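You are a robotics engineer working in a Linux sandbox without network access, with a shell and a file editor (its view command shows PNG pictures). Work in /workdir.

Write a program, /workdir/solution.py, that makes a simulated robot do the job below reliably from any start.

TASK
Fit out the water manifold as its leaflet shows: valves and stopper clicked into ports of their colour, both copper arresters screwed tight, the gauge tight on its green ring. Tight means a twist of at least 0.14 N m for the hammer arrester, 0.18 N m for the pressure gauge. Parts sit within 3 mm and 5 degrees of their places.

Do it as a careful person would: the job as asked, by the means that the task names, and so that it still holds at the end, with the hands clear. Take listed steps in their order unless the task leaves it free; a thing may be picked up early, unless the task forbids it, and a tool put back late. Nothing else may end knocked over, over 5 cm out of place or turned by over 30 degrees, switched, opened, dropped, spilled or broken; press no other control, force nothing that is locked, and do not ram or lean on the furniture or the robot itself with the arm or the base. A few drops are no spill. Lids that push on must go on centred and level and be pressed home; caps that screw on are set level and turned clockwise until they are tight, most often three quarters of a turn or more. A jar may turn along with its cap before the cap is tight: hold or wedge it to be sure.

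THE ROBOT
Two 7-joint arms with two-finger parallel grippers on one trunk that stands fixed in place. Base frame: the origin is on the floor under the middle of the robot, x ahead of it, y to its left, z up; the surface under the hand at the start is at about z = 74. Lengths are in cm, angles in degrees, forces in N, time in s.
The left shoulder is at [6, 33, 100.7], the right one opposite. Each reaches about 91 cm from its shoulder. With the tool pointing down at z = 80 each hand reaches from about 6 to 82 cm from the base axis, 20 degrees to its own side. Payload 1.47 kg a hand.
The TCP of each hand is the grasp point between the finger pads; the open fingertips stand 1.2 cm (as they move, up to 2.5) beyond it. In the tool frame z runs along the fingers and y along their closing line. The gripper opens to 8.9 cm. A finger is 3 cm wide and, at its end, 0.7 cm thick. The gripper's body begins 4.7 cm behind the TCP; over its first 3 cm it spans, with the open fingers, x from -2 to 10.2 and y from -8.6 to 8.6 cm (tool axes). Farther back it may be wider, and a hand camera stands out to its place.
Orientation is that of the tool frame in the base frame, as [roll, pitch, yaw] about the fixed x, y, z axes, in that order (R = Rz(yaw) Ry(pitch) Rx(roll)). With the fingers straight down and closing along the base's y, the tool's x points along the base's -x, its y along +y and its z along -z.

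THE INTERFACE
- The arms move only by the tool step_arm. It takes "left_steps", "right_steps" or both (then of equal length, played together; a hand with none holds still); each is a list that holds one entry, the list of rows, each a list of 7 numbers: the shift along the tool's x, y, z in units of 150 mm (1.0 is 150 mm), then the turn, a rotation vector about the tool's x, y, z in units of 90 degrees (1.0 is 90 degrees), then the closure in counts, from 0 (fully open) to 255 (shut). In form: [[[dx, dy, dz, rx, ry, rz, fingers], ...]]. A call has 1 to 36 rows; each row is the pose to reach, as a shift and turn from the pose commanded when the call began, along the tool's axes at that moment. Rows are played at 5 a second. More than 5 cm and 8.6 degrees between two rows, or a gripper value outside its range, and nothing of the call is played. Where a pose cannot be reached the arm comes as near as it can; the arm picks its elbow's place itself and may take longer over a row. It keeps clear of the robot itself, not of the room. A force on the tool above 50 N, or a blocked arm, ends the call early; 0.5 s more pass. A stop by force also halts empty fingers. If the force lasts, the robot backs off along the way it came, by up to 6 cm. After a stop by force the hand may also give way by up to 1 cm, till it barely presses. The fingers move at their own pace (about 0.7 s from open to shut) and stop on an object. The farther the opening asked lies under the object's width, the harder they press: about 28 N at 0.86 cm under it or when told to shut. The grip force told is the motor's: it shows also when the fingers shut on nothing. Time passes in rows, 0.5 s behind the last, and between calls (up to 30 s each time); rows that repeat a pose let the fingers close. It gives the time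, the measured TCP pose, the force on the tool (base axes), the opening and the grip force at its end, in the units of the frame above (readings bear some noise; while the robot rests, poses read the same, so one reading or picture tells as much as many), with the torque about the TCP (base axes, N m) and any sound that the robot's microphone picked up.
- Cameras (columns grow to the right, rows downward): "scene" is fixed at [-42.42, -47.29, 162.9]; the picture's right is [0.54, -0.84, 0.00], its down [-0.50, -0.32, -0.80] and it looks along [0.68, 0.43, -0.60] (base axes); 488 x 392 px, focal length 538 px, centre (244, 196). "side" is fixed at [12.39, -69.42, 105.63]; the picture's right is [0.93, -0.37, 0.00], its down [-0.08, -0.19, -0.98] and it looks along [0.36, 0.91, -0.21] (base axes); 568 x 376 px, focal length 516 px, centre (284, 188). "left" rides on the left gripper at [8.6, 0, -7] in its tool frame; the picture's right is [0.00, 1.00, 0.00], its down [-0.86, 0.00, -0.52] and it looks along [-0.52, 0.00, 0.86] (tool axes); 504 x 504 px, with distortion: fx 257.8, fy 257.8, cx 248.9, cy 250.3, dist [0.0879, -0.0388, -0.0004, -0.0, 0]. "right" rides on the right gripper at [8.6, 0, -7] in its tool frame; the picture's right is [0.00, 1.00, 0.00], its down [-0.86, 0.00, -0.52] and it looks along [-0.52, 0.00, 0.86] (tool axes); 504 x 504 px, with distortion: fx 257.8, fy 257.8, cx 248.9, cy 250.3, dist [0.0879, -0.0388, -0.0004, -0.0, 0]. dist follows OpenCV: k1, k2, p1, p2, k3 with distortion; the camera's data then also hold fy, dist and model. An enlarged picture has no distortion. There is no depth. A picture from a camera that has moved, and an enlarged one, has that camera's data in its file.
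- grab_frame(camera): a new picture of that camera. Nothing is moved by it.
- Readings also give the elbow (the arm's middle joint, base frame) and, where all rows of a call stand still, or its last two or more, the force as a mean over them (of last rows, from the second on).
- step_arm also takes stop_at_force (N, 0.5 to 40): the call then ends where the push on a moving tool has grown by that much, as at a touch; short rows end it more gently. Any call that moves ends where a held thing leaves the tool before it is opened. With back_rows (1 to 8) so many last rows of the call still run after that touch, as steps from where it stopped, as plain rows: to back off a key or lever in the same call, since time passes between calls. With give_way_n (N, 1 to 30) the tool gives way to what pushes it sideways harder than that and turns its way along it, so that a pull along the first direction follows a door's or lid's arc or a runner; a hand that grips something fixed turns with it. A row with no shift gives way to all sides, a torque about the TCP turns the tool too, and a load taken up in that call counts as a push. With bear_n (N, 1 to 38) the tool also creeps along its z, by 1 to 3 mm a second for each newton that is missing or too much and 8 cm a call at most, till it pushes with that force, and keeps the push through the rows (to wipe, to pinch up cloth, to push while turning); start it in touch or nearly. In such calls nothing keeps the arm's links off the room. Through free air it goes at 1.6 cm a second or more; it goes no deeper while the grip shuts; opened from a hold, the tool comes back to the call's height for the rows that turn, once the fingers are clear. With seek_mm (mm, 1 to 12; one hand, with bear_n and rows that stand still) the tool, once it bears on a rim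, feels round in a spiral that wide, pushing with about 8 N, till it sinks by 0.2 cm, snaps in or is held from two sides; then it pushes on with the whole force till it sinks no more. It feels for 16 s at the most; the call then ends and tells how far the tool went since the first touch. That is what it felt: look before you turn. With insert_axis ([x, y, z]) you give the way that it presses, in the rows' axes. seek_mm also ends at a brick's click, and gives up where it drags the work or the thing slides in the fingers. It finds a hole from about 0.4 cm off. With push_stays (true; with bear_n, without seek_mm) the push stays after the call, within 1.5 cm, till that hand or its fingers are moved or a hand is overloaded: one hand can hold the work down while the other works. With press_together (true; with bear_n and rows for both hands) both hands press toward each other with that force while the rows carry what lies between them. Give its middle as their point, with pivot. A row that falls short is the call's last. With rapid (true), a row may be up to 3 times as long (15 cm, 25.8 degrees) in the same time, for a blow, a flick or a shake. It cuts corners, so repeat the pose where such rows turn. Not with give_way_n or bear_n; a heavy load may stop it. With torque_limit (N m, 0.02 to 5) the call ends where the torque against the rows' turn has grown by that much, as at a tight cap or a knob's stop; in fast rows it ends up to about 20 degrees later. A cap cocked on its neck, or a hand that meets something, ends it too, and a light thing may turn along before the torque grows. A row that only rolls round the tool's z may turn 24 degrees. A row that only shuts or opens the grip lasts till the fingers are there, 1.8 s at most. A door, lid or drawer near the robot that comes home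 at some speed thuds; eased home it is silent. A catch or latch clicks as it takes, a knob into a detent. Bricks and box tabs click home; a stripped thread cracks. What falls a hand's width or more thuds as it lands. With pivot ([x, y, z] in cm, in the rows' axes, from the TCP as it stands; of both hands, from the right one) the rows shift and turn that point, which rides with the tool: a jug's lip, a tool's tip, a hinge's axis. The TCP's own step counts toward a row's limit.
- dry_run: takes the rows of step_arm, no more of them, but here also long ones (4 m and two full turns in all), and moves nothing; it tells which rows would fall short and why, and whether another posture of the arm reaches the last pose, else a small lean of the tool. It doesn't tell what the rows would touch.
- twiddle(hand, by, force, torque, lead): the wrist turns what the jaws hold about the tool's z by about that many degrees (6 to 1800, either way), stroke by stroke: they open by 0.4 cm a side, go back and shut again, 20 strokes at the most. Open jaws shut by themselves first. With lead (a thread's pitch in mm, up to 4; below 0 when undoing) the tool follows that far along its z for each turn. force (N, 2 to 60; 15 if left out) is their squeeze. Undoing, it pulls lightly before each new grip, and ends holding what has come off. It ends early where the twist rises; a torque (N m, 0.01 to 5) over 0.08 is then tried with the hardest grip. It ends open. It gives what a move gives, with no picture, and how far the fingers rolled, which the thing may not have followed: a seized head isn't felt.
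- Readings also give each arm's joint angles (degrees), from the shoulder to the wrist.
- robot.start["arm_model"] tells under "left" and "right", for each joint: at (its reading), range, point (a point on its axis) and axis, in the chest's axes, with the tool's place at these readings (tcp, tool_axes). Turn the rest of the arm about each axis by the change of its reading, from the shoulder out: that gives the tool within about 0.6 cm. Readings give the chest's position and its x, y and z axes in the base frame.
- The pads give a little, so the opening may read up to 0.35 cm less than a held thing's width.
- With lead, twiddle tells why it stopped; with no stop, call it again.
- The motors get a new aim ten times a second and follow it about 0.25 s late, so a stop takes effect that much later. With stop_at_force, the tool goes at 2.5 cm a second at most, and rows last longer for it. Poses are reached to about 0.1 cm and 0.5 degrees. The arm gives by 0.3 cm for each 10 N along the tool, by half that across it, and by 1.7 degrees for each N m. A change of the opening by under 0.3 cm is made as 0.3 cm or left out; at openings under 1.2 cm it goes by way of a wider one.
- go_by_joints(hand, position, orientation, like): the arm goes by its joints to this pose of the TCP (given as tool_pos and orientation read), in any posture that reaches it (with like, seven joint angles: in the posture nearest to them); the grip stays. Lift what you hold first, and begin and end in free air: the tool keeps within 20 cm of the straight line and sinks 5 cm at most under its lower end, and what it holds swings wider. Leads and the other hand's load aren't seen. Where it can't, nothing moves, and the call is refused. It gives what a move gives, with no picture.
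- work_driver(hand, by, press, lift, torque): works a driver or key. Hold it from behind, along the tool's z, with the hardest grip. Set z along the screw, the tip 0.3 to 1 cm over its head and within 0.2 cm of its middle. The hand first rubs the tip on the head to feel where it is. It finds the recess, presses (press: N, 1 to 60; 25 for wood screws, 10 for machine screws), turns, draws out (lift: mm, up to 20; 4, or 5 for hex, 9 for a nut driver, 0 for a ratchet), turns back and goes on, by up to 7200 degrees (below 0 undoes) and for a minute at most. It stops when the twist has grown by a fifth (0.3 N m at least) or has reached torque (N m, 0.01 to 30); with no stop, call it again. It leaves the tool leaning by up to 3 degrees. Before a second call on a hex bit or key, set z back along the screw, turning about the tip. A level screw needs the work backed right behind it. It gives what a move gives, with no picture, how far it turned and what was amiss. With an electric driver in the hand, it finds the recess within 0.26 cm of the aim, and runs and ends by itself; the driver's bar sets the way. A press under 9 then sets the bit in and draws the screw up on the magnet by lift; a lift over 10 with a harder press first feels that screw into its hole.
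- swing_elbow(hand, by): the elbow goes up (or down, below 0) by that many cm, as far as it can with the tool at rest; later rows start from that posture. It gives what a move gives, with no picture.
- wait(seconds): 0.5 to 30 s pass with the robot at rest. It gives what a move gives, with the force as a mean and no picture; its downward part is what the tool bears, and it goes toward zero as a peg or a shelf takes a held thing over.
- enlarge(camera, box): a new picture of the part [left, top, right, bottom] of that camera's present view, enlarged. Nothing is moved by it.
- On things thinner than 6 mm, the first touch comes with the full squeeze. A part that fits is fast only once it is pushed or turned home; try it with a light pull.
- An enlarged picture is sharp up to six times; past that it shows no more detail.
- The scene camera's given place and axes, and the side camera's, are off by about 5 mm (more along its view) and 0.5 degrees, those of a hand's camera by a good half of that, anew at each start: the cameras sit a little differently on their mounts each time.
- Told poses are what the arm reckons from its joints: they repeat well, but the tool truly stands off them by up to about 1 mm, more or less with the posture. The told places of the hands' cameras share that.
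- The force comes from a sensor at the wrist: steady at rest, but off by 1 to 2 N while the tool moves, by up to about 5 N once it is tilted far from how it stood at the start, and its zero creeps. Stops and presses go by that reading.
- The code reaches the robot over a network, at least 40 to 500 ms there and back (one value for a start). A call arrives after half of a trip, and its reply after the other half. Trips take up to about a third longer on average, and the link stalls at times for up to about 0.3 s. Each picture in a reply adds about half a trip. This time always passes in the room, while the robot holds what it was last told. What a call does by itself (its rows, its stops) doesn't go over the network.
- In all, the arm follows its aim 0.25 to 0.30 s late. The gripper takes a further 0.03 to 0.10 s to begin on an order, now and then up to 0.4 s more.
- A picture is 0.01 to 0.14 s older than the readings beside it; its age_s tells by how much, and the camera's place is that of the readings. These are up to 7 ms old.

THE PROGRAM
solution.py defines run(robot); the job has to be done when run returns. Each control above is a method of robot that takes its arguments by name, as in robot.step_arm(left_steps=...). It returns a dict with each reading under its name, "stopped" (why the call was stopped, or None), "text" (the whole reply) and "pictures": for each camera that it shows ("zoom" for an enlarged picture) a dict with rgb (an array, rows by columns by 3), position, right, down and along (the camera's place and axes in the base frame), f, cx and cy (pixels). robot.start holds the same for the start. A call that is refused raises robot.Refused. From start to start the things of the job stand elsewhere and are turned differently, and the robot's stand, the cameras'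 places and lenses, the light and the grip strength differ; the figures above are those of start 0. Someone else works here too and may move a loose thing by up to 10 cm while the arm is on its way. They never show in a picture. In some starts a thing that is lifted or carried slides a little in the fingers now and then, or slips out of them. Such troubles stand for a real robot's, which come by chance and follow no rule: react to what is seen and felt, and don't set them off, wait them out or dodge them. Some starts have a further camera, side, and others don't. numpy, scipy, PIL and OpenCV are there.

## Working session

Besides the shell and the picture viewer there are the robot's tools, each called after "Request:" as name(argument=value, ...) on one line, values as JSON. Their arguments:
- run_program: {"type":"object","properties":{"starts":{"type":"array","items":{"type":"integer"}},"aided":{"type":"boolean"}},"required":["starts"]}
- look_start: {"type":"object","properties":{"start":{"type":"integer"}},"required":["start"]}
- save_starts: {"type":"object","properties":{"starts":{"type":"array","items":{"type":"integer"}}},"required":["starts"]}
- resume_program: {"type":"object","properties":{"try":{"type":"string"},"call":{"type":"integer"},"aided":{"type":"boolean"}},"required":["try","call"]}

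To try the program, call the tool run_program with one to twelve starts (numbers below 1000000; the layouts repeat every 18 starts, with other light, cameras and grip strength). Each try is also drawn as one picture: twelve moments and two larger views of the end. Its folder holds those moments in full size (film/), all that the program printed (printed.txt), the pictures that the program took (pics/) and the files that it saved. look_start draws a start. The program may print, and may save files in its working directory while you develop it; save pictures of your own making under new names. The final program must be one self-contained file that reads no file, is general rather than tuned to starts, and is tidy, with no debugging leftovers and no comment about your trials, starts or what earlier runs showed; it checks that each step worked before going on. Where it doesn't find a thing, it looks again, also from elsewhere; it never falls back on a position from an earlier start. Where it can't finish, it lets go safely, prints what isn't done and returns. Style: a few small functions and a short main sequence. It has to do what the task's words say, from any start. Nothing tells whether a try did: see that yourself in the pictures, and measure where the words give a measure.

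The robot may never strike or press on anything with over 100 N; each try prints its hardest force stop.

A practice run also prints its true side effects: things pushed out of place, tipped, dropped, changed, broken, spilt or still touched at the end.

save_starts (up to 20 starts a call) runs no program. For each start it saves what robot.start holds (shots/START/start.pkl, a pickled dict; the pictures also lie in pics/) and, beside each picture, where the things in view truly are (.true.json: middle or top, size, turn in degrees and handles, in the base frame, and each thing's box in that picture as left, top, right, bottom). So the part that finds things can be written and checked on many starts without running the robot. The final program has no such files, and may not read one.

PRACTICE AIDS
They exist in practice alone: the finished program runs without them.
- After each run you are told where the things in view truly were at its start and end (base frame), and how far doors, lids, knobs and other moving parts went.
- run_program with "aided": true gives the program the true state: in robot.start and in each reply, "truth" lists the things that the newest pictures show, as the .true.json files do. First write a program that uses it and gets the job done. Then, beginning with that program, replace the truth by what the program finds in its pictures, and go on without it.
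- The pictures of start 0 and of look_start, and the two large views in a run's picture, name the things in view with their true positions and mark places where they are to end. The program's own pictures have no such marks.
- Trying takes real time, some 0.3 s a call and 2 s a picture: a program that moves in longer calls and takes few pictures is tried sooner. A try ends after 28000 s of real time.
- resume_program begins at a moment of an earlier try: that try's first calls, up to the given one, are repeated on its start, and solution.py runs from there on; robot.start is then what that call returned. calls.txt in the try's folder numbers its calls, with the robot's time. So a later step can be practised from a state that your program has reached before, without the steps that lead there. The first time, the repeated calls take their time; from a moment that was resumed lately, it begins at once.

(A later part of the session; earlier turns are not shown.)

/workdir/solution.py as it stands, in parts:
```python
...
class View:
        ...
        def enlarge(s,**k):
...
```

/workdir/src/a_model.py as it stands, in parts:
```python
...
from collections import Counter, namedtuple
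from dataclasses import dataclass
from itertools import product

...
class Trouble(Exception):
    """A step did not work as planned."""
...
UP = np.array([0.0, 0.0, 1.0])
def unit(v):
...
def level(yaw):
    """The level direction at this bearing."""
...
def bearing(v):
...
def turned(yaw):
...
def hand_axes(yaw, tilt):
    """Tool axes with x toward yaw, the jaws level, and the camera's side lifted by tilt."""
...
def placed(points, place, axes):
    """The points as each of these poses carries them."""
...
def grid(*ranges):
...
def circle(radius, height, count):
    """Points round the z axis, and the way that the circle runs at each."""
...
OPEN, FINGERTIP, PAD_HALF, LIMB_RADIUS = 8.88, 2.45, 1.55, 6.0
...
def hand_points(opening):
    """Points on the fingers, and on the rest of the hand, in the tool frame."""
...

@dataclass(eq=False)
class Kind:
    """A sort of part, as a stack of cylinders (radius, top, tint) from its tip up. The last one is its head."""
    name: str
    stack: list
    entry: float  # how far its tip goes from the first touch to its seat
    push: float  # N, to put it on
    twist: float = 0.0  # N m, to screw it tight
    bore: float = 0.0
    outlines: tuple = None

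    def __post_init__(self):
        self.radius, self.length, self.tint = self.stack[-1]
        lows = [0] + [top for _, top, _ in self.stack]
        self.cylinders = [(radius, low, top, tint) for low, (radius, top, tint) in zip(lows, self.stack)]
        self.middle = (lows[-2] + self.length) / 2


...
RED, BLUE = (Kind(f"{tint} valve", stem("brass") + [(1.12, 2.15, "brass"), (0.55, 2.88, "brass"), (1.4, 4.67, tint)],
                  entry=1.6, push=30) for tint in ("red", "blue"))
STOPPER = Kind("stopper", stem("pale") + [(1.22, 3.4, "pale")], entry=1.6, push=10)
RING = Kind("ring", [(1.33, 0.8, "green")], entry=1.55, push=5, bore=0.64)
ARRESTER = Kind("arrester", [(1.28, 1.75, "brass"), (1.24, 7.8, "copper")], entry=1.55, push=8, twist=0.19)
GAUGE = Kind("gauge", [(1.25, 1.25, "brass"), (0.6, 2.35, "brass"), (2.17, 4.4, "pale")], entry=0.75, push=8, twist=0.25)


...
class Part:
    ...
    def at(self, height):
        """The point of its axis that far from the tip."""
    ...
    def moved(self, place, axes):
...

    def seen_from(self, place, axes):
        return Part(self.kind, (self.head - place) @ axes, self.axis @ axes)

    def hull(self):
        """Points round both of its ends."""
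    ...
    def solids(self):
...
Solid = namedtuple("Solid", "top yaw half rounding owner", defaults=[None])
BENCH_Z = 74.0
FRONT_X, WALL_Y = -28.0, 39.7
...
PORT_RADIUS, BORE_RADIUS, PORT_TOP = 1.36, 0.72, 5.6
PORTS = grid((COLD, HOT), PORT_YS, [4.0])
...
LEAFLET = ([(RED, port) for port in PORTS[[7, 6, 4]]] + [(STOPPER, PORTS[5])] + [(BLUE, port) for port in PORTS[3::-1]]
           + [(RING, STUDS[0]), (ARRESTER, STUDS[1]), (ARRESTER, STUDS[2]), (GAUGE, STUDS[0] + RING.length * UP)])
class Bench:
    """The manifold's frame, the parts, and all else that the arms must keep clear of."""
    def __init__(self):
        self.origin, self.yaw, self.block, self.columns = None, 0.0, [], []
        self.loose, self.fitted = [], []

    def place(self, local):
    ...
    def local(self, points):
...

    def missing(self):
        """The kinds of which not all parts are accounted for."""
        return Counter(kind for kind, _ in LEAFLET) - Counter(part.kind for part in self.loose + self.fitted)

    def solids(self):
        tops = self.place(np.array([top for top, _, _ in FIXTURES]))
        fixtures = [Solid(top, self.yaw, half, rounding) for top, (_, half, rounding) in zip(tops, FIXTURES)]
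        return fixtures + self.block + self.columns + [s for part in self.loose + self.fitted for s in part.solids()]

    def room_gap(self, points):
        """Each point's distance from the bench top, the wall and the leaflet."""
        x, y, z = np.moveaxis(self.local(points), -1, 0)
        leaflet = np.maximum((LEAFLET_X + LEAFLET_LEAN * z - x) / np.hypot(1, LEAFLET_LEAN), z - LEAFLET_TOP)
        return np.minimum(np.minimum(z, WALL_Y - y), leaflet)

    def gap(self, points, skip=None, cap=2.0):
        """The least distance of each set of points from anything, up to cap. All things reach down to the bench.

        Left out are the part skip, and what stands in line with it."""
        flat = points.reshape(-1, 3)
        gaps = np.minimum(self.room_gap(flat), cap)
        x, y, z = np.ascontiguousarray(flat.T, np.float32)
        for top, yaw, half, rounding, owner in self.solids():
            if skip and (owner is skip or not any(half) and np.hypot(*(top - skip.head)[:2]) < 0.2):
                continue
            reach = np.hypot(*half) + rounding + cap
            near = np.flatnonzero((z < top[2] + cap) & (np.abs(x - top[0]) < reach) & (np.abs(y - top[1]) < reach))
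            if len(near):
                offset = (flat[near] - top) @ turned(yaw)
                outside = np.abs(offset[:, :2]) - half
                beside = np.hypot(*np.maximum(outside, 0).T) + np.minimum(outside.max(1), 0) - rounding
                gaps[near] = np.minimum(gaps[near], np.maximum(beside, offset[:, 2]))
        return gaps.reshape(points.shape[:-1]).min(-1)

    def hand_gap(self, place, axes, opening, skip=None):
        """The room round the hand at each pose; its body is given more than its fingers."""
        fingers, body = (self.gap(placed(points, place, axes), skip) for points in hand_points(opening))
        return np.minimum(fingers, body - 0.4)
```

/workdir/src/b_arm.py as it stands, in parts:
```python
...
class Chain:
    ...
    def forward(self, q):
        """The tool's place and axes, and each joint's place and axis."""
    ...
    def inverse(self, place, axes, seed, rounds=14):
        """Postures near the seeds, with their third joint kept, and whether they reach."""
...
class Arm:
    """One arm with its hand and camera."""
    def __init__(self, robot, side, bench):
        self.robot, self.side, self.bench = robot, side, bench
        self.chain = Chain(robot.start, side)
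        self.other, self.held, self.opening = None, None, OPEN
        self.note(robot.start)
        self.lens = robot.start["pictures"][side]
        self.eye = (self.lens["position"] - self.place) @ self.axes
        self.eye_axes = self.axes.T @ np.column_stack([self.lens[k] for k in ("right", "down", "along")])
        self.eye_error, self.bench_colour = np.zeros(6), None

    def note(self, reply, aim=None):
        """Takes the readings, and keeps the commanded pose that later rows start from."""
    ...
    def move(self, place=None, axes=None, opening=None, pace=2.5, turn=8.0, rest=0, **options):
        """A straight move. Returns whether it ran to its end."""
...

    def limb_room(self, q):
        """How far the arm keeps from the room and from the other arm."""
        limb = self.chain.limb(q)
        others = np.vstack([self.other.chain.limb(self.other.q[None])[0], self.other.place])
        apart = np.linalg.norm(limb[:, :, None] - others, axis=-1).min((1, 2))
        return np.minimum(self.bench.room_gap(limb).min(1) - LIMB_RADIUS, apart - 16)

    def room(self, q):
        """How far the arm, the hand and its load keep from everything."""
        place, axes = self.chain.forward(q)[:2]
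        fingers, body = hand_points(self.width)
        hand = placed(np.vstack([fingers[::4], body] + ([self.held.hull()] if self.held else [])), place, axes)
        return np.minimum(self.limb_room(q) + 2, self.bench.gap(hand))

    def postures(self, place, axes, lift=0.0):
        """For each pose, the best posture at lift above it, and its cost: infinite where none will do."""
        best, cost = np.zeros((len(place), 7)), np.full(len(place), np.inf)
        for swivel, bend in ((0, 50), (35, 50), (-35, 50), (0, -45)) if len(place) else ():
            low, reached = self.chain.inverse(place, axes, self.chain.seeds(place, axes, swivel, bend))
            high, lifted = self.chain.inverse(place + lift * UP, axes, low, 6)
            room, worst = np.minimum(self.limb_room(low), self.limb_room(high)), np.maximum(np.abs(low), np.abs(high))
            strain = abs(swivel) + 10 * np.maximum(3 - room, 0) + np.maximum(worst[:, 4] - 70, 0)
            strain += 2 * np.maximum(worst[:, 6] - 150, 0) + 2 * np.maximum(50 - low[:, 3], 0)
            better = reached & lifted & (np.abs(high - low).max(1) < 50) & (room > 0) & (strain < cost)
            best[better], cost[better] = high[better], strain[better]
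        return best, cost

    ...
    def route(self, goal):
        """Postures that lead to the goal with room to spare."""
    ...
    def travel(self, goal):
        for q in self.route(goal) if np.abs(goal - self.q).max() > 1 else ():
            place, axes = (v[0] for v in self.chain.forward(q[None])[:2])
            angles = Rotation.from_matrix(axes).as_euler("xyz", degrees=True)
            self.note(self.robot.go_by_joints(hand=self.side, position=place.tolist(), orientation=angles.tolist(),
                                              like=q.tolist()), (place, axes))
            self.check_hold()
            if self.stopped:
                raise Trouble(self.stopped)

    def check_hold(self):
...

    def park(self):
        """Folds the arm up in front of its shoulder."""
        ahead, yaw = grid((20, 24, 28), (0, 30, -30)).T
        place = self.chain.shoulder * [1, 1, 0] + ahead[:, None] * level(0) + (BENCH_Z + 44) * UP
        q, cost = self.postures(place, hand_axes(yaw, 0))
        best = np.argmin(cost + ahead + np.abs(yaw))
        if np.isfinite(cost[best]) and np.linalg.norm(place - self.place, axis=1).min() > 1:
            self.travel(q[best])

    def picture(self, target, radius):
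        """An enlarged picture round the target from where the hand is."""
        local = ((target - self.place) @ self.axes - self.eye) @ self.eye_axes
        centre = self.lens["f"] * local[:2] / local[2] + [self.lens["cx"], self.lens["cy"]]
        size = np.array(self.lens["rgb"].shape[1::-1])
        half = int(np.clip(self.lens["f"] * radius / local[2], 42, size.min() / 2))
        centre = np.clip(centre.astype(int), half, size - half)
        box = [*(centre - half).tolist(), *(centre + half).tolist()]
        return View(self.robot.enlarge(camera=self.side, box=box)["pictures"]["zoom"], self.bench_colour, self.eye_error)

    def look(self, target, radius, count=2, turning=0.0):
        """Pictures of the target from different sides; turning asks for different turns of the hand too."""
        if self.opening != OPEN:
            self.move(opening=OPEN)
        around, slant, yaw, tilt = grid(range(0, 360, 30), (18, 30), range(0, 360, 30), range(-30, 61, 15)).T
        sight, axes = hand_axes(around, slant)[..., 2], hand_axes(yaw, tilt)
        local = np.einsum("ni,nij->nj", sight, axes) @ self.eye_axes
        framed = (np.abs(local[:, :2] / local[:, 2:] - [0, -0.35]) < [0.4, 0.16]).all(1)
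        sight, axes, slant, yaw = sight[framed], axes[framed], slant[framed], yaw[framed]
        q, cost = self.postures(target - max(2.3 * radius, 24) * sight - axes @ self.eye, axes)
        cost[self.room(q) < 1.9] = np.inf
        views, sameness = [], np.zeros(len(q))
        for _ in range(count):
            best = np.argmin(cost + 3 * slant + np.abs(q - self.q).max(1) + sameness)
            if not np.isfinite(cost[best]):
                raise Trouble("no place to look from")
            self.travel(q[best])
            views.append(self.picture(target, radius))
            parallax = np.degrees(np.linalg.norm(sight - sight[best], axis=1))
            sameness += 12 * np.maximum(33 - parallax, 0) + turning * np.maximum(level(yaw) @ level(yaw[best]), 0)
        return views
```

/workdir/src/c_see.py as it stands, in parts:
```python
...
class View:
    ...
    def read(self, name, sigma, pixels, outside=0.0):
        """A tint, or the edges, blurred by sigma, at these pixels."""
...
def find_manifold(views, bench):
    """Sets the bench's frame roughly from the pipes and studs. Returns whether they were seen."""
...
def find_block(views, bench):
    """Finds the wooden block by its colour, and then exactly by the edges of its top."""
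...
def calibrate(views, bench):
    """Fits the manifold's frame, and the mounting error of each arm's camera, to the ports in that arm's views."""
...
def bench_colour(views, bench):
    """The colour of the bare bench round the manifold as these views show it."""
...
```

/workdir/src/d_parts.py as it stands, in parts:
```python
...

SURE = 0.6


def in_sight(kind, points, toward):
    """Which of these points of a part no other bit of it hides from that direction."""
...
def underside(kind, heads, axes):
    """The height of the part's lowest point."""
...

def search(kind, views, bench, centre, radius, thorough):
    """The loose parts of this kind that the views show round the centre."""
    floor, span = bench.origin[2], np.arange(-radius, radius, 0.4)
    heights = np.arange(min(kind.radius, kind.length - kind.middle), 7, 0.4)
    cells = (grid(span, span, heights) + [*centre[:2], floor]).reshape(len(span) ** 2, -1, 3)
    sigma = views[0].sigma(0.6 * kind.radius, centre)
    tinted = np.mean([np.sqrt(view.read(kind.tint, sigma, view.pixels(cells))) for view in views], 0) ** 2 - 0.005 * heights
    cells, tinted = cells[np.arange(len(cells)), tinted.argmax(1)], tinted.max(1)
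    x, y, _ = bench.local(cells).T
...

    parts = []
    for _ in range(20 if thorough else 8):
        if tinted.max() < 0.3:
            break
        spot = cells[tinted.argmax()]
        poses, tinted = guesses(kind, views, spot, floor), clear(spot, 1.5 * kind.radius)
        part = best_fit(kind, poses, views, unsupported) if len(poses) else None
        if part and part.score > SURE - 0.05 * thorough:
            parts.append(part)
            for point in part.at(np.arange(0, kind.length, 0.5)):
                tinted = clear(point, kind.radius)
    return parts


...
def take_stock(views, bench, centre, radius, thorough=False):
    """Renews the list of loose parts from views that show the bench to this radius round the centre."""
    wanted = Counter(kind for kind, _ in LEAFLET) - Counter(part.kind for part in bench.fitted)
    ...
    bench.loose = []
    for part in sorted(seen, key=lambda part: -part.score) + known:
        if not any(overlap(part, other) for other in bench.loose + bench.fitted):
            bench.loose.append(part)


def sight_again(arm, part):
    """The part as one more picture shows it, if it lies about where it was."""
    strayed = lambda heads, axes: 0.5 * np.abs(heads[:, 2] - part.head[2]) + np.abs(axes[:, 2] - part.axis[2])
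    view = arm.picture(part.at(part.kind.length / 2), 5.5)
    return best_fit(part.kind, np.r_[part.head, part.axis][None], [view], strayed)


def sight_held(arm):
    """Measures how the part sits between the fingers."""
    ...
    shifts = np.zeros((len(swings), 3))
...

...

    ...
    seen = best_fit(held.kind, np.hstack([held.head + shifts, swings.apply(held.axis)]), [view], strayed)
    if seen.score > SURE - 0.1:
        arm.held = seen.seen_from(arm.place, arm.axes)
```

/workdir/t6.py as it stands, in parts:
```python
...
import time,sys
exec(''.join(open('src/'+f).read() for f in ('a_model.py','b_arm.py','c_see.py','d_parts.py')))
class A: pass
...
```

View /workdir/start0/pics/000_scene.png

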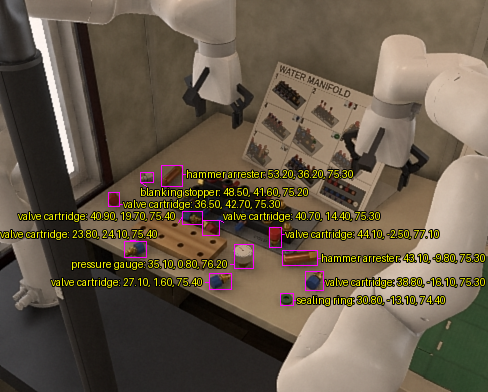

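```bash
cd /workdir; python - <<'EOF'
import re
def sub(f,a,b,n=1):
    s=open('src/'+f).read(); assert s.count(a)>=1,(f,a); open('src/'+f,'w').write(s.replace(a,b) if n==0 else s.replace(a,b,n))
A='a_model.py'
sub(A,'from dataclasses import dataclass\n','from contextlib import suppress\nfrom dataclasses import dataclass\n')
sub(A,'''    entry: float  # how far its tip goes from the first touch to its seat
    push: float  # N, to put it on
''','''    hold: float  # how far from its tip it is gripped
    entry: float  # how far its tip goes from the first touch to its seat
    push: float  # N, to put it on
''')
sub(A,'entry=1.6, push=30)','hold=3.85, entry=1.6, push=30)')
sub(A,'entry=1.6, push=10)','hold=2.9, entry=1.6, push=10)')
sub(A,'entry=1.55, push=5,','hold=0.4, entry=1.55, push=5,')
sub(A,'entry=1.55, push=8, twist=0.19','hold=5.3, entry=1.55, push=8, twist=0.19')
sub(A,'(2.17, 4.4, "pale")], entry=0.75,','(2.17, 4.4, "pale")],\n             hold=3.4, entry=0.75,')
sub(A,'''        self.loose, self.fitted = [], []
''','''        self.loose, self.fitted, self.failures = [], [], []
''')
sub(A,'''    def missing(self):
        """The kinds of which not all parts are accounted for."""
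        return Counter(kind for kind, _ in LEAFLET) - Counter(part.kind for part in self.loose + self.fitted)
''','''    def parts(self):
        """The parts whose places are certain."""
        return [part for part in self.loose if part.score > SURE] + self.fitted

    def missing(self):
        """The kinds of which not all parts are accounted for."""
        return Counter(kind for kind, _ in LEAFLET) - Counter(part.kind for part in self.parts())
''')
sub(A,'[s for part in self.loose + self.fitted for s in part.solids()]','[solid for part in self.parts() for solid in part.solids()]')
sub(A,'def room_gap(self, points):','def room_gap(self, points, steep=1):')
sub(A,'np.minimum(np.minimum(z, WALL_Y - y), leaflet)','np.minimum(np.minimum(steep * z, WALL_Y - y), leaflet)')
sub(A,'def gap(self, points, skip=None, cap=2.0):','def gap(self, points, skip=None, steep=1, cap=2.0):')
sub(A,'''        Left out are the part skip, and what stands in line with it."""''','''        Heights count steep times. Left out are the part skip, and what stands in line with it."""''')
sub(A,'self.room_gap(flat), cap','self.room_gap(flat, steep), cap')
sub(A,'''        x, y, z = np.ascontiguousarray(flat.T, np.float32)
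''','''        x, y, z = columns = np.ascontiguousarray(flat.T, np.float32)
        low, high = columns.min(1), columns.max(1)
''')
sub(A,'''            near = np.flatnonzero((z < top[2] + cap) & (np.abs(x - top[0]) < reach) & (np.abs(y - top[1]) < reach))
            if len(near):
''','''            if (top > low - reach).all() and (top < high + reach)[:2].all():
                near = np.flatnonzero((z < top[2] + cap) & (np.abs(x - top[0]) < reach) & (np.abs(y - top[1]) < reach))
''')
sub(A,'np.maximum(beside, offset[:, 2])','np.maximum(beside, steep * offset[:, 2])')
sub(A,'''        fingers, body = (self.gap(placed(points, place, axes), skip) for points in hand_points(opening))
        return np.minimum(fingers, body - 0.4)''','''        fingers, body = (placed(points, place, axes) for points in hand_points(opening))
        return np.minimum(self.gap(fingers, skip, steep=3, cap=0.8), self.gap(body, skip, cap=1.2) - 0.4)''')
sub(A,'''@dataclass(eq=False)
class Part:
    """A part somewhere: the middle of its head, and its axis from tip to head."""''','''HINT, SURE = 0.48, 0.58


@dataclass(eq=False)
class Part:
    """A part somewhere: the middle of its head, its axis from tip to head, and how well pictures bear it out."""''')
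B='b_arm.py'
sub(B,'self.other, self.held, self.opening = None, None, OPEN\n        self.note(robot.start)\n','self.note(robot.start)\n        self.other, self.held, self.opening, self.home = None, None, OPEN, self.q\n')
sub(B,'''    def limb_room(self, q):
        """How far the arm keeps from the room and from the other arm."""
        limb = self.chain.limb(q)
        others = np.vstack([self.other.chain.limb(self.other.q[None])[0], self.other.place])
''','''    def limb_room(self, q, beside):
        """How far the arm keeps from the room, and from the other arm in the posture beside."""
        limb, other = self.chain.limb(q), self.other.chain
        others = np.vstack([other.limb(beside[None])[0], other.forward(beside[None])[0]])
''')
sub(B,'def room(self, q):','def room(self, q, opening=None):')
sub(B,'hand_points(self.width)','hand_points(opening or self.width)')
sub(B,'self.limb_room(q) + 2','self.limb_room(q, self.other.q) + 2')
sub(B,'''            room, worst = np.minimum(self.limb_room(low), self.limb_room(high)), np.maximum(np.abs(low), np.abs(high))
''','''            room = np.minimum(*(self.limb_room(q, self.other.home) for q in (low, high)))
            worst = np.maximum(np.abs(low), np.abs(high))
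''')
sub(B,'''        for q in self.route(goal) if np.abs(goal - self.q).max() > 1 else ():
''','''        """Goes to a posture by a clear way, with the other arm out of it."""
        if goal is not self.home:
            self.other.park()
        for q in self.route(goal) if np.abs(goal - self.q).max() > 5 else ():
''')
s=open('src/'+B).read(); i=s.index('    def park(self)'); j=s.index('    def picture(')
s=s[:i]+'''    def choose_home(self):
        """Picks a posture folded up in front of the shoulder."""
        ahead, yaw = grid((20, 24, 28), (0, 30, -30)).T
        place = self.chain.shoulder * [1, 1, 0] + ahead[:, None] * level(0) + (BENCH_Z + 44) * UP
        q, cost = self.postures(place, hand_axes(yaw, 0))
        if np.isfinite(cost.min()):
            self.home = q[np.argmin(cost + ahead + np.abs(yaw))]

    def parked(self):
        return np.linalg.norm(self.chain.forward(self.home[None])[0] - self.place) < 2

    def park(self):
        if not self.parked():
            self.travel(self.home)

    def lower(self, place, axes=None, force=6):
        """Goes straight there, by feel. Returns how far above it the hand stays."""
        self.move(place, axes, pace=1, stop_at_force=force)
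        self.check_hold()
        return self.place[2] - place[2]

    def rise(self, by):
        self.move(self.aim[0] + by * UP)
        self.check_hold()

'''+s[j:]
s=s.replace('''        if self.opening != OPEN:
            self.move(opening=OPEN)
        around''','''        self.other.park()
        around''').replace('cost[self.room(q) < 1.9]','cost[self.room(q, OPEN) < 1.9]').replace('''            self.travel(q[best])
            views.append''','''            self.travel(q[best])
            if self.opening != OPEN:
                self.move(opening=OPEN)
            views.append''')
open('src/'+B,'w').write(s)
D='d_parts.py'
sub(D,'SURE = 0.6\n\n\n','')
sub(D,'def search(kind, views, bench, centre, radius, thorough):','def search(kind, views, bench, centre, radius, thorough):')
sub(D,'part.score > SURE - 0.05 * thorough:','part.score > HINT:')
sub(D,'''    for part in sorted(seen, key=lambda part: -part.score) + known:
''','''    for part in sorted(seen + known, key=lambda part: -part.score - 0.06 * part.kind.radius - 0.08 * (part in seen)):
''')
sub(D,'''    return best_fit(part.kind, np.r_[part.head, part.axis][None], [view], strayed)
''','''    seen = best_fit(part.kind, np.r_[part.head, part.axis][None], [view], strayed)
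    return seen.score > HINT and np.linalg.norm(seen.head - part.head) < 0.5
''')
sub(D,'"""The part as one more picture shows it, if it lies about where it was."""','"""Whether one more picture shows the part where it is thought to be."""')
sub(D,'seen.score > SURE - 0.1:\n        arm.held = seen.seen_from(arm.place, arm.axes)','seen.score > HINT:\n        arm.held = seen.pinched(arm.place, arm.axes)')
sub(A,'''    def seen_from(self, place, axes):
        return Part(self.kind, (self.head - place) @ axes, self.axis @ axes)
''','''    def pinched(self, place, axes):
        """The part in the frame of a tool at that pose, as the jaws centre it."""
        head, axis, flat = (self.head - place) @ axes, self.axis @ axes, [1, 0, 1]
        return Part(self.kind, head * flat, unit(axis * flat)) if abs(axis[1]) < 0.5 else Part(self.kind, head, axis)
''')
EOF
cat > src/e_plan.py <<'EOF'


# ---------------------------------------------------------------- planning

LIFT = 9.0
YAWS = np.arange(0, 360, 15.0)
PAD_SPOTS = grid((-1.2, -0.8, 0, 0.8, 1.2), [0], (0.6, 1.15, 1.65, 1.95, 2.2))
Way = namedtuple("Way", "cost arm place axes width opening posture")


def cheapest(ways):
    return min(ways, key=lambda way: way.cost, default=None)


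def ways_to(arms, targets, axes, spots, width, skip, cost):
    """For each turn of the tool, the best way to bring a spot of it down on its target, round a part of this width."""
    bench = arms[0].bench
    place = targets[..., None, :] - spots @ axes.transpose(0, 2, 1)
    openings = np.minimum(width + np.array([1.4, 0.8, 0.4]), OPEN)
    room = np.array([np.minimum(bench.hand_gap(place, axes[:, None], opening, skip), (opening - width) / 2)
                     for opening in openings])
    opening, room = openings[room.argmax(0)], np.minimum(room.max(0), bench.hand_gap(place, axes[:, None], width, skip) + 0.1)
    cost = np.where(room > 0.12, cost + 90 * (0.7 - room), np.inf)
    for failure in bench.failures:
        cost += 60 * (np.linalg.norm(place - failure.place, axis=2) < 2) * ((axes * failure.axes).sum((1, 2)) > 2.9)[:, None]
    best = np.flatnonzero(np.isfinite(cost.min(1)))
    best = best, cost[best].argmin(1)
    place, axes, opening, cost = place[best], axes[best[0]], opening[best], cost[best]
    ways = []
    for arm in arms:
        q, strain = arm.postures(place, axes, LIFT)
        ways += [Way(cost[k] + strain[k] + 20 * arm.parked(), arm, place[k], axes[k], width, opening[k], q[k])
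                 for k in np.flatnonzero(np.isfinite(strain))]
    return ways


def grips(arms, part):
    """The ways to take the part with level jaws: by the sides of its head, or from end to end."""
    kind, heading = part.kind, bearing(part.axis)
    manners = [(YAWS, 15, 2 * kind.radius, kind.hold, 0)] if abs(part.axis[2]) > 0.97 else \
        [(heading + np.array([0, 180]), 5, 2 * kind.radius, kind.hold, 0)]
    if abs(part.axis[2]) < 0.35:
        manners.append((heading + np.array([90, 270]), 15, kind.length, kind.length / 2, 20))
    edge = np.minimum(PAD_HALF - np.abs(PAD_SPOTS[:, 0]), FINGERTIP - PAD_SPOTS[:, 2])
    ways = []
    for yaws, step, width, height, cost in manners:
        yaw, tilt = grid(yaws, np.arange(-45, 61, step)).T
        axes, target = hand_axes(yaw, tilt), part.at(height)
        depth = ((part.hull() - target) @ axes[..., 2].T).min(0)[:, None] + PAD_SPOTS[:, 2]
        cost = np.where(depth > -4.3, cost + (tilt[:, None] / 10) ** 2 + 70 * np.maximum(0.9 - edge, 0), np.inf)
        ways += ways_to(arms, target, axes, PAD_SPOTS, width, part, cost)
    return sorted(ways, key=lambda way: way.cost)


def upright_tilt(held):
    """The tilt of the hand that stands the held part on its tip; None if the hand can't tilt so."""
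    tilt = np.degrees(np.arctan2(held.axis[0], -held.axis[2]))
    return tilt if abs(held.axis[1]) < 0.5 and abs(tilt) < 66 else None


def seatings(arm, held, width, goal):
    """The ways to set the held part on its seat."""
    tilt = upright_tilt(held)
    if tilt is None:
        return []
    return ways_to([arm], goal.head, hand_axes(YAWS, tilt), held.head[None], width, goal, (tilt / 10) ** 2)


def direct_grip(ways, part, goal):
    """The best of these grips from which the part can go straight to its seat, if there is one."""
    best, least, known = None, np.inf, {}
    for way in ways:
        held = part.pinched(way.place, way.axes)
        if way.cost < least and len(known) < 40 and upright_tilt(held) is not None:
            key = way.arm, round(upright_tilt(held) / 5), *np.round(held.head * 2)
            if key not in known:
                known[key] = cheapest(seatings(way.arm, held, way.width, goal))
            if known[key] and way.cost + known[key].cost < least:
                best, least = way, way.cost + known[key].cost
    return best


def free_spots(arm, count=5):
    """The places on the bench with the most room round them, and each one's cost."""
    bench, around = arm.bench, np.vstack([circle(radius, 0.5, 16)[0] for radius in (1, 3, 5)])
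    spots = bench.place(grid(np.arange(FRONT_X + 7, 4, 2), np.arange(-32, WALL_Y - 11, 2), [0]))
    room = bench.gap(spots[:, None] + around, steep=20, cap=3)
    cost, chosen = -25 * room + 0.5 * np.linalg.norm(spots - arm.place, axis=1), []
    for k in np.argsort(cost):
        if room[k] > -1 and all(np.linalg.norm(spots[k] - spots[j]) > 5 for j in chosen):
            chosen.append(k)
    return spots[chosen[:count]], cost[chosen[:count]]


def layings(arm, fitter):
    """The ways to put the held part down so that the arm fitter can take it well."""
    held, kind = arm.held, arm.held.kind
    tilt = upright_tilt(held) if kind.length < 2.5 * kind.radius else None
    if tilt is None:
        tilt = np.degrees(np.arctan(held.axis[2] / held.axis[0]) if abs(held.axis[1]) < 0.5 else np.arcsin(arm.axes[2, 0]))
    upright = hand_axes(0, tilt)
    height = max(-underside(kind, np.zeros(3), upright @ held.axis),
                 0.1 - ((hand_points(arm.width)[0] - held.head) @ upright[2]).min())
    spots, cost = free_spots(arm)
    which, yaw = grid(range(len(spots)), YAWS).T
    heads, axes, cost = spots[which.astype(int)] + (height + 0.05) * UP, hand_axes(yaw, tilt), cost[which.astype(int)]
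    if abs((upright @ held.axis)[2]) < 0.5:
        after = hand_axes(bearing(-axes @ held.axis), 45)
        place = heads - after @ [-0.8, 0, 1.65] + 0.3 * UP
        cost = cost + np.minimum(fitter.postures(place, after, LIFT)[1] + 300 * (arm.bench.hand_gap(place, after, 5) < 0.5), 300)
    return ways_to([arm], heads, axes, held.head[None], arm.width, None, cost[:, None])


def strokes(arms, goal):
    """The best way to take the part on its seat for turning, and how far the hand can turn it clockwise."""
    best, least, width, top = None, np.inf, 2 * goal.kind.radius, goal.at(goal.kind.length + 0.5)
    for tilt in (0, -12, 12, -24, 24, -36, 36):
        free = arms[0].bench.hand_gap(top, hand_axes(YAWS, tilt), width + 0.9, goal) > 0.25
        for arm in arms if 2.5 * abs(tilt) < least else ():
            first, strain = arm.postures(np.tile(top, (len(YAWS), 1)), hand_axes(YAWS, tilt), LIFT)
            q, going, arc = first, np.isfinite(strain), np.zeros(len(YAWS))
            for step in range(9):
                last, (q, reached) = q, arm.chain.inverse(top, hand_axes(YAWS - 15 * step, tilt), q, 6)
                going &= reached & np.roll(free, step) & (arm.limb_room(q, arm.other.home) > 0) & (np.abs(q - last).max(1) < 50)
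                arc[going] = 15 * step
            cost = np.where(arc >= 30, strain + 2.5 * abs(tilt) + 1.2 * (120 - arc) + 10 * arm.parked(), np.inf)
            k = cost.argmin()
            if cost[k] < least:
                best, least = (Way(cost[k], arm, top, hand_axes(YAWS[k], tilt), width, width + 0.9, first[k]), arc[k]), cost[k]
    if best is None:
        raise Trouble(f"no room to turn the {goal.kind.name}")
    return best
EOF
cat > src/f_run.py <<'EOF'


# ---------------------------------------------------------------- looking round

def nearest(arms, target, parked=0):
    """The arms in the order of their nearness to the target; a parked one counts as that much farther."""
    return sorted(arms, key=lambda arm: np.linalg.norm(arm.chain.shoulder - target) + parked * arm.parked())


def look(arms, target, radius, count=2):
    for arm in nearest(arms, target, parked=20):
        with suppress(Trouble):
            return arm.look(target, radius, count)
    raise Trouble("no place to look from")


def locate(arms):
    """Finds the manifold roughly, from where the hands are or with them tilted."""
    robot, bench, views = arms[0].robot, arms[0].bench, []
    for tilt in (0, 20, -40):
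        for arm in arms:
            if tilt:
                arm.move(axes=arm.axes @ Rotation.from_euler("y", tilt, degrees=True).as_matrix(), stop_at_force=10)
            box = [0, 0, *arm.lens["rgb"].shape[1::-1]]
            views.append(View(robot.enlarge(camera=arm.side, box=box)["pictures"]["zoom"]))
        if find_manifold(views, bench):
            return
    raise Trouble("the manifold was not found")


def measure(arms):
    """Measures the manifold's place, by touch and by sight, and calibrates the cameras on it."""
    bench, views = arms[0].bench, {}
    for arm in nearest(arms, bench.origin)[::-1]:
        views[arm] = arm.look(bench.origin + 3 * UP, 15, 4, turning=300)
    every = sum(views.values(), [])
    find_manifold(every, bench)
    port = bench.place(PORTS[0] * [1, 1, 0] + PORT_TOP * UP)
    bench.origin[2] += press(arms, port, 4) - port[2]
    calibrate(views, bench)
    for arm in arms:
        arm.bench_colour = bench_colour(views[arm], bench)


def tiles(bench, near):
    """The middles of pictures that cover the bench, the nearest first."""
    centres = bench.place(grid(range(-21, 8, 14), range(-42, 29, 14), [1.3]))
    return sorted(centres, key=lambda centre: np.linalg.norm((centre - near) * [1.8, 1, 0]))


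def survey(arms):
    """Looks over the bench until all parts and the block are found."""
    bench, every = arms[0].bench, []
    for centre in tiles(bench, bench.place(np.array([-15, 0, 0])))[:12]:
        if bench.missing():
            with suppress(Trouble):
                every += look(arms, centre, 12.5)
                take_stock(every[-2:], bench, centre, 10.5)
    find_block(every, bench)


def look_closely(arms, part, thorough=False):
    """The part as it lies now, or None if it isn't there."""
    bench, centre = arms[0].bench, part.at(part.kind.length / 2)
    take_stock(look(arms, centre, 7, 2 + thorough), bench, centre, 6, thorough)
    here = [other for other in bench.loose if np.linalg.norm(other.at(other.kind.length / 2) - centre) < 2.5]
    sure = [other for other in here if other.score > SURE - 0.05 * thorough]
    bench.loose = [other for other in bench.loose if other in sure or other not in here and other is not part]
    return max((other for other in sure if other.kind is part.kind), key=lambda other: other.score, default=None)


def find(arms, kind, near):
    """A loose part of this kind, seen from close by. The search spreads out from near."""
    bench = arms[0].bench
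    doubt = lambda part: sum(np.linalg.norm(way.place - part.head) < 4 for way in bench.failures) - part.score
    for thorough in (False, True):
        for centre in [near * [1, 1, 0] + (bench.origin[2] + 1.3) * UP] + tiles(bench, near):
            for _ in range(4):
                known = min((part for part in bench.loose if part.kind is kind), key=doubt, default=None)
                if known and (part := look_closely(arms, known, thorough)):
                    return part
                centre = known.head if known and known.score > SURE else centre
            with suppress(Trouble):
                take_stock(look(arms, centre, 12.5, 2 + thorough), bench, centre, 10.5, thorough)
    raise Trouble(f"no {kind.name} was found")


def is_on_seat(arms, arm, goal):
    """Whether the part shows on its seat, from where the hand is or else from two sides."""
    if sight_again(arm, goal):
        return True
    strayed = lambda heads, axes: 1 - axes[:, 2]
    seen = best_fit(goal.kind, np.r_[goal.head, goal.axis][None], look(arms, goal.at(goal.kind.length / 2), 6), strayed)
    return seen.score > HINT and np.hypot(*(seen.head - goal.head)[:2]) < 0.4


# ---------------------------------------------------------------- handling

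def hover(way, opening=None):
    """Brings the hand over the way's pose."""
    if opening is not None:
        way.arm.move(opening=opening)
    way.arm.travel(way.posture)


def press(arms, point, force):
    """Presses on the point from above with shut fingers. Returns the height at which they bear on it."""
    yaw, tilt = grid(YAWS[::2], range(-30, 31, 15)).T
    tip = np.array([[0, 0, FINGERTIP]]) 
    axes = hand_axes(yaw, tilt)
    sag = PAD_HALF * np.abs(np.sin(np.radians(tilt)))
    way = cheapest(ways_to(arms, point + 0.4 * UP + np.outer(sag, UP), axes, tip, 0, None, 10 * np.abs(tilt)[:, None]))
    if way is None:
        raise Trouble("no way to press there")
    arm, down = way.arm, (-UP @ way.axes).tolist()
    hover(way, 0)
    arm.lower(way.place - 1.5 * UP, way.axes, force=3)
    arm.move(rest=12, bear_n=force)
    height = placed(hand_points(0)[0], arm.place, arm.axes)[:, 2].min()
    arm.rise(LIFT)
    return height


def pick(way, part):
    arm, bench = way.arm, way.arm.bench
    hover(way, way.opening)
    doubted = any(np.linalg.norm(other.place - way.place) < 3 for other in bench.failures)
    bench.failures.append(way)
    if not doubted and not sight_again(arm, part):
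        raise Trouble(f"the {part.kind.name} is not where it was")
    if arm.lower(way.place, way.axes) > 0.3:
        raise Trouble(f"the fingers met something at the {part.kind.name}")
    arm.move(opening=0)
    if abs(arm.width - way.width) > 0.45:
        raise Trouble(f"the {part.kind.name} was not gripped well")
    bench.failures.pop()
    bench.loose.remove(part)
    arm.held = part.pinched(arm.place, arm.axes)
    arm.rise(LIFT)


def let_go(arm, opening):
    arm.held = None
    arm.move(opening=opening)
    arm.rise(LIFT)


def lay_down(arms, arm):
    """Puts the held part on a free place of the bench."""
    way = cheapest(layings(arm, nearest(arms, arm.bench.origin)[0]))
    if way is None:
        raise Trouble(f"no place to put the {arm.held.kind.name} down")
    hover(way)
    arm.lower(way.place, way.axes, force=4)
    arm.bench.loose.append(arm.held.moved(arm.place, arm.axes))
    let_go(arm, way.opening)


def insert(arm, goal):
    """Sets the held part on its seat, pushes it in and lets go. Returns whether it clicked home."""
    kind = goal.kind
    for _ in range(3):
        for sighted in (False, True):
            ways = seatings(arm, arm.held, arm.width, goal)
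            way = cheapest(w._replace(cost=w.cost + np.abs(w.posture - arm.q).max() / (1 if sighted else 10)) for w in ways)
            if way is None:
                raise Trouble(f"the {kind.name} can't be seated from this grip")
            hover(way)
            if not sighted:
                sight_held(arm)
        if arm.lower(way.place + (kind.entry + 0.3) * UP, way.axes, force=4) < 1:
            arm.move(rest=1, bear_n=kind.push, seek_mm=4, insert_axis=(-UP @ way.axes).tolist())
            arm.check_hold()
            clicked, tip = "snap" in arm.heard, arm.held.moved(arm.place, arm.axes).at(0) - goal.at(0)
            if clicked or -0.6 < tip[2] < max(kind.entry - 0.5, 0.7) and np.hypot(*tip[:2]) < 0.6:
                let_go(arm, way.opening)
                return clicked and tip[2] < 0.5
        arm.bench.failures.append(way)
        arm.rise(LIFT - 2)
    raise Trouble(f"the {kind.name} did not go in")


def screw(arms, goal):
    """Turns the part clockwise, stroke by stroke, until it is tight."""
    way, arc = strokes(arms, goal)
    arm, name = way.arm, goal.kind.name
    hover(way, way.opening)
    if arm.lower(way.place, way.axes) > 0.3:
        raise Trouble(f"the fingers met something at the {name}")
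    snug, pace = False, 20 if way.axes[2, 2] < -0.999 else 8
    for _ in range(int(6 * 360 / arc)):
        arm.move(opening=0)
        if abs(arm.width - way.width) > 0.45:
            raise Trouble(f"the {name} was not gripped well")
        turn = min(arc, 45) if snug else arc
        free = arm.move(way.place - 0.12 * UP, turned(-turn) @ way.axes, turn=2 if snug else pace,
                        torque_limit=goal.kind.twist if snug else 0.1)
        tight, snug = snug and not free, snug or not free
        arm.move(opening=way.opening)
        if tight:
            return arm.rise(LIFT)
        arm.move(way.place, way.axes, turn=pace)
    raise Trouble(f"the {name} did not get tight")


# ---------------------------------------------------------------- the job

def fetch(arms, goal, near):
    """Takes a part for this seat so that it can go there, laying it or its neighbours anew where need be."""
    bench = arms[0].bench
    for _ in range(5):
        part = find(arms, goal.kind, near)
        ways, near = grips(arms, part), part.head
        if way := direct_grip(ways, part, goal):
            pick(way, part)
            return way.arm
        for other in [] if ways else sorted(bench.loose, key=lambda other: np.linalg.norm(other.head - near)):
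            if other is not part and np.linalg.norm(other.head - near) < 9 and grips(arms, other):
                part = look_closely(arms, other)
                ways = grips(arms, part) if part else []
                break
        if not ways:
            bench.failures.append(Way(0, None, near, np.eye(3), 0, 0, None))
            raise Trouble(f"there is no way to grip the {goal.kind.name}")
        pick(ways[0], part)
        lay_down(arms, ways[0].arm)
    raise Trouble(f"the {goal.kind.name} can't be taken the right way round")


def fasten(arms, goal, clicked):
    """Makes a part fast that stands on its seat."""
    if goal.kind.twist:
        screw(arms, goal)
    top = goal.at(goal.kind.length)
    if not clicked and not goal.kind.bore and abs(press(arms, top, 5 if goal.kind.twist else 30) - top[2]) > 0.2:
        raise Trouble(f"the {goal.kind.name} is not home")


def clear_hands(arms):
    """Brings the hands up from the work, empty."""
    for arm in arms:
        if not arm.held and arm.opening == 0 and arm.width > 0.4:
            arm.move(opening=min(arm.width + 0.8, OPEN))
        if arm.place[2] < BENCH_Z + 20 and arm.room(arm.q[None])[0] < 1.9:
            arm.rise(LIFT)
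        if arm.held:
            lay_down(arms, arm)


def fit(arms, kind, seat):
    """Fits one part, trying anew after each mishap."""
    bench = arms[0].bench
    goal = Part(kind, bench.place(seat) + kind.middle * UP, UP)
    worker, standing, clicked = nearest(arms, goal.head)[0], False, False
    for attempt in range(8):
        try:
            near = worker.place
            clear_hands(arms)
            if not standing:
                worker = fetch(arms, goal, near)
                clicked = insert(worker, goal)
            standing = is_on_seat(arms, worker, goal)
            if standing:
                bench.fitted.append(goal)
                fasten(arms, goal, clicked)
                bench.failures.clear()
                return
        except (Trouble, worker.robot.Refused) as trouble:
            print(f"{kind.name}, attempt {attempt + 1}: {trouble}")
            bench.fitted = [part for part in bench.fitted if part is not goal]
    raise Trouble(f"the {kind.name} could not be fitted")


def run(robot):
    bench = Bench()
    arms = [Arm(robot, side, bench) for side in ("left", "right")]
    arms[0].other, arms[1].other = arms[::-1]
    bench.columns = [Solid(arm.chain.shoulder + 8 * UP, 0, (0, 0), 7.5) for arm in arms]
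    try:
        locate(arms)
        for arm in arms:
            arm.choose_home()
        measure(arms)
        survey(arms)
        for kind, seat in LEAFLET:
            fit(arms, kind, seat)
    except (Trouble, robot.Refused) as trouble:
        print(f"Stopped: {trouble}. Not fitted:", ", ".join(kind.name for kind, _ in LEAFLET[len(bench.fitted):]))
    with suppress(Trouble, robot.Refused):
        clear_hands(arms)
        for arm in arms:
            arm.park()
EOF
cat > devlog.py <<'EOF'


# ---- dev wrapper
import time as _time, traceback as _tb, functools as _ft, builtins as _bi
np.set_printoptions(precision=2, suppress=True, linewidth=200)
_LOG = open("log.txt", "w"); _S = dict(t=0, truth=[], depth=0, pics=0, bench=None)
def _log(*a): _bi.print(f"{_S['t']:6.1f}", " " * _S['depth'], *a, file=_LOG, flush=True)
def print(*a): _log("PRINT", *a); _bi.print(int(_S['t']), *[str(x)[:110] for x in a])
def _fmt(v):
    b = _S['bench']
    if isinstance(v, Part): return f"<{v.kind.name} {b.local(v.head) if v.head[2] > 50 else v.head} {v.axis} {v.score:.2f}{_err(v) if v.head[2] > 50 else ''}>"
    if isinstance(v, Way): return f"<{v.arm and v.arm.side} c{v.cost:.0f} {b.local(v.place)} yaw{bearing(v.axes[:,0]):.0f} tilt{np.degrees(np.arcsin(v.axes[2,0])):.0f} w{v.width:.1f}/{v.opening:.1f} q{np.round(v.posture).astype(int).tolist()}>"
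    if isinstance(v, Kind): return v.name
    if isinstance(v, Arm): return v.side
    if isinstance(v, tuple): return " ".join(map(_fmt, v))
    if isinstance(v, list): return "" if v and isinstance(v[0], Arm) else f"[{len(v)}]" + (_fmt(v[0]) if v and isinstance(v[0], Way) else "")
    if isinstance(v, np.ndarray) and v.shape == (3,) and v[2] > 50 and b.origin is not None: return str(b.local(v))
    return f"{v:.2f}" if isinstance(v, float) else "" if isinstance(v, (Bench, dict)) else str(v)
def _err(p):
    key = {"red valve": "cartridge", "blue valve": "cartridge"}.get(p.kind.name, p.kind.name)
    c = [t for t in _S['truth'] if key in t['name']]
    if not c: return ""
    m = p.at(p.kind.length / 2); t = min(c, key=lambda t: np.linalg.norm(m - t['centre']))
    return f" err{m - t['centre']} tilt{np.degrees(np.arccos(p.axis[2])):.0f}/{t['tilt']}"
def _wrap(name):
    f = globals()[name]
    def g(*a, **k):
        _log(name, _fmt(a)); _S['depth'] += 1; t0 = _time.process_time()
        try: r = f(*a, **k)
        finally: _S['depth'] -= 1
        if name == "sight_held": _log("=", _fmt(a[0].held), _fmt(a[0].held.moved(a[0].place, a[0].axes)))
        elif name == "survey": [_log("  stock", _fmt(p)) for p in _S['bench'].loose]; _log("  block", _S['bench'].block and _fmt(_S['bench'].block[0].top))
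        elif name == "measure": _log("= origin", _S['bench'].origin, _S['bench'].yaw, [x.eye_error for x in a[0]])
        elif r is not None: _log("=", _fmt(r), f"({_time.process_time() - t0:.1f}s)")
        return r
    globals()[name] = g
for _n in "measure survey look_closely is_on_seat press pick lay_down insert screw grips direct_grip strokes sight_again sight_held fit".split(): _wrap(_n)
_bf = best_fit
def best_fit(*a):
    r = _bf(*a)
    if len(a[2]) == 1: _log("  one view", _fmt(r))
    return r
_B0 = Bench.__init__
def _B1(s): _B0(s); _S['bench'] = s
Bench.__init__ = _B1
class _Robot:
    def __init__(s, r): s.r, s.start, s.Refused, s.n = r, r.start, r.Refused, 0
    def __getattr__(s, name):
        def call(**k):
            s.n += 1
            try: r = getattr(s.r, name)(**k)
            except s.Refused as e: _log("REFUSED", name, e); raise
            _S['t'] = r['time']; b = _S['bench']
            if r.get('truth'): _S['truth'] = r['truth']
            if name == "enlarge": _S['pics'] += 1; _log(f"#{s.n} pic{_S['pics']}", k['camera']); return r
            h = k.get('hand') or ('left' if 'left_steps' in k else 'right'); p = np.array(r[h + '_tool_pos'])
            opts = {a: v for a, v in k.items() if a in ('bear_n', 'stop_at_force', 'torque_limit', 'seek_mm')}
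            extra = f"dq{np.abs(np.array(k['like']) - r[h + '_joint angles']).max():.0f}" if 'like' in k else f"F{r[h + '_force']} T{r[h + '_ft_torque'][2]}"
            _log(f"#{s.n} {name[:4]} {h[0]}", b.local(p) if b.origin is not None else p, r[h + '_orientation'], f"w{r[h + '_width']}", extra, opts or "", (r['stopped'] or "").split("; the comm")[0][-70:], r.get('heard') or "")
            if r['stopped'] and ('block' in r['stopped'] or '50' in r['stopped'] or name != 'step_arm') or 'crack' in str(r.get('heard')): print("!!", s.n, name, r['stopped'], r.get('heard'))
            return r
        return call
_run = run
def run(robot):
    t0 = _time.time()
    try: _run(_Robot(robot))
    except Exception: _log(_tb.format_exc()); _bi.print(_tb.format_exc()[-600:])
    print("END fitted", len(_S['bench'].fitted), "pics", _S['pics'], "cpu", int(_time.process_time()), "real", int(_time.time() - t0))
EOF
cat > build.sh <<'EOF'
#!/bin/bash
cd /workdir; cat src/[a-z]_*.py > solution.py; [ "$1" = final ] || cat devlog.py >> solution.py; python -m py_compile solution.py; wc -l solution.py
EOF
chmod +x build.sh; ./build.sh
```

```text
1306 solution.py
```

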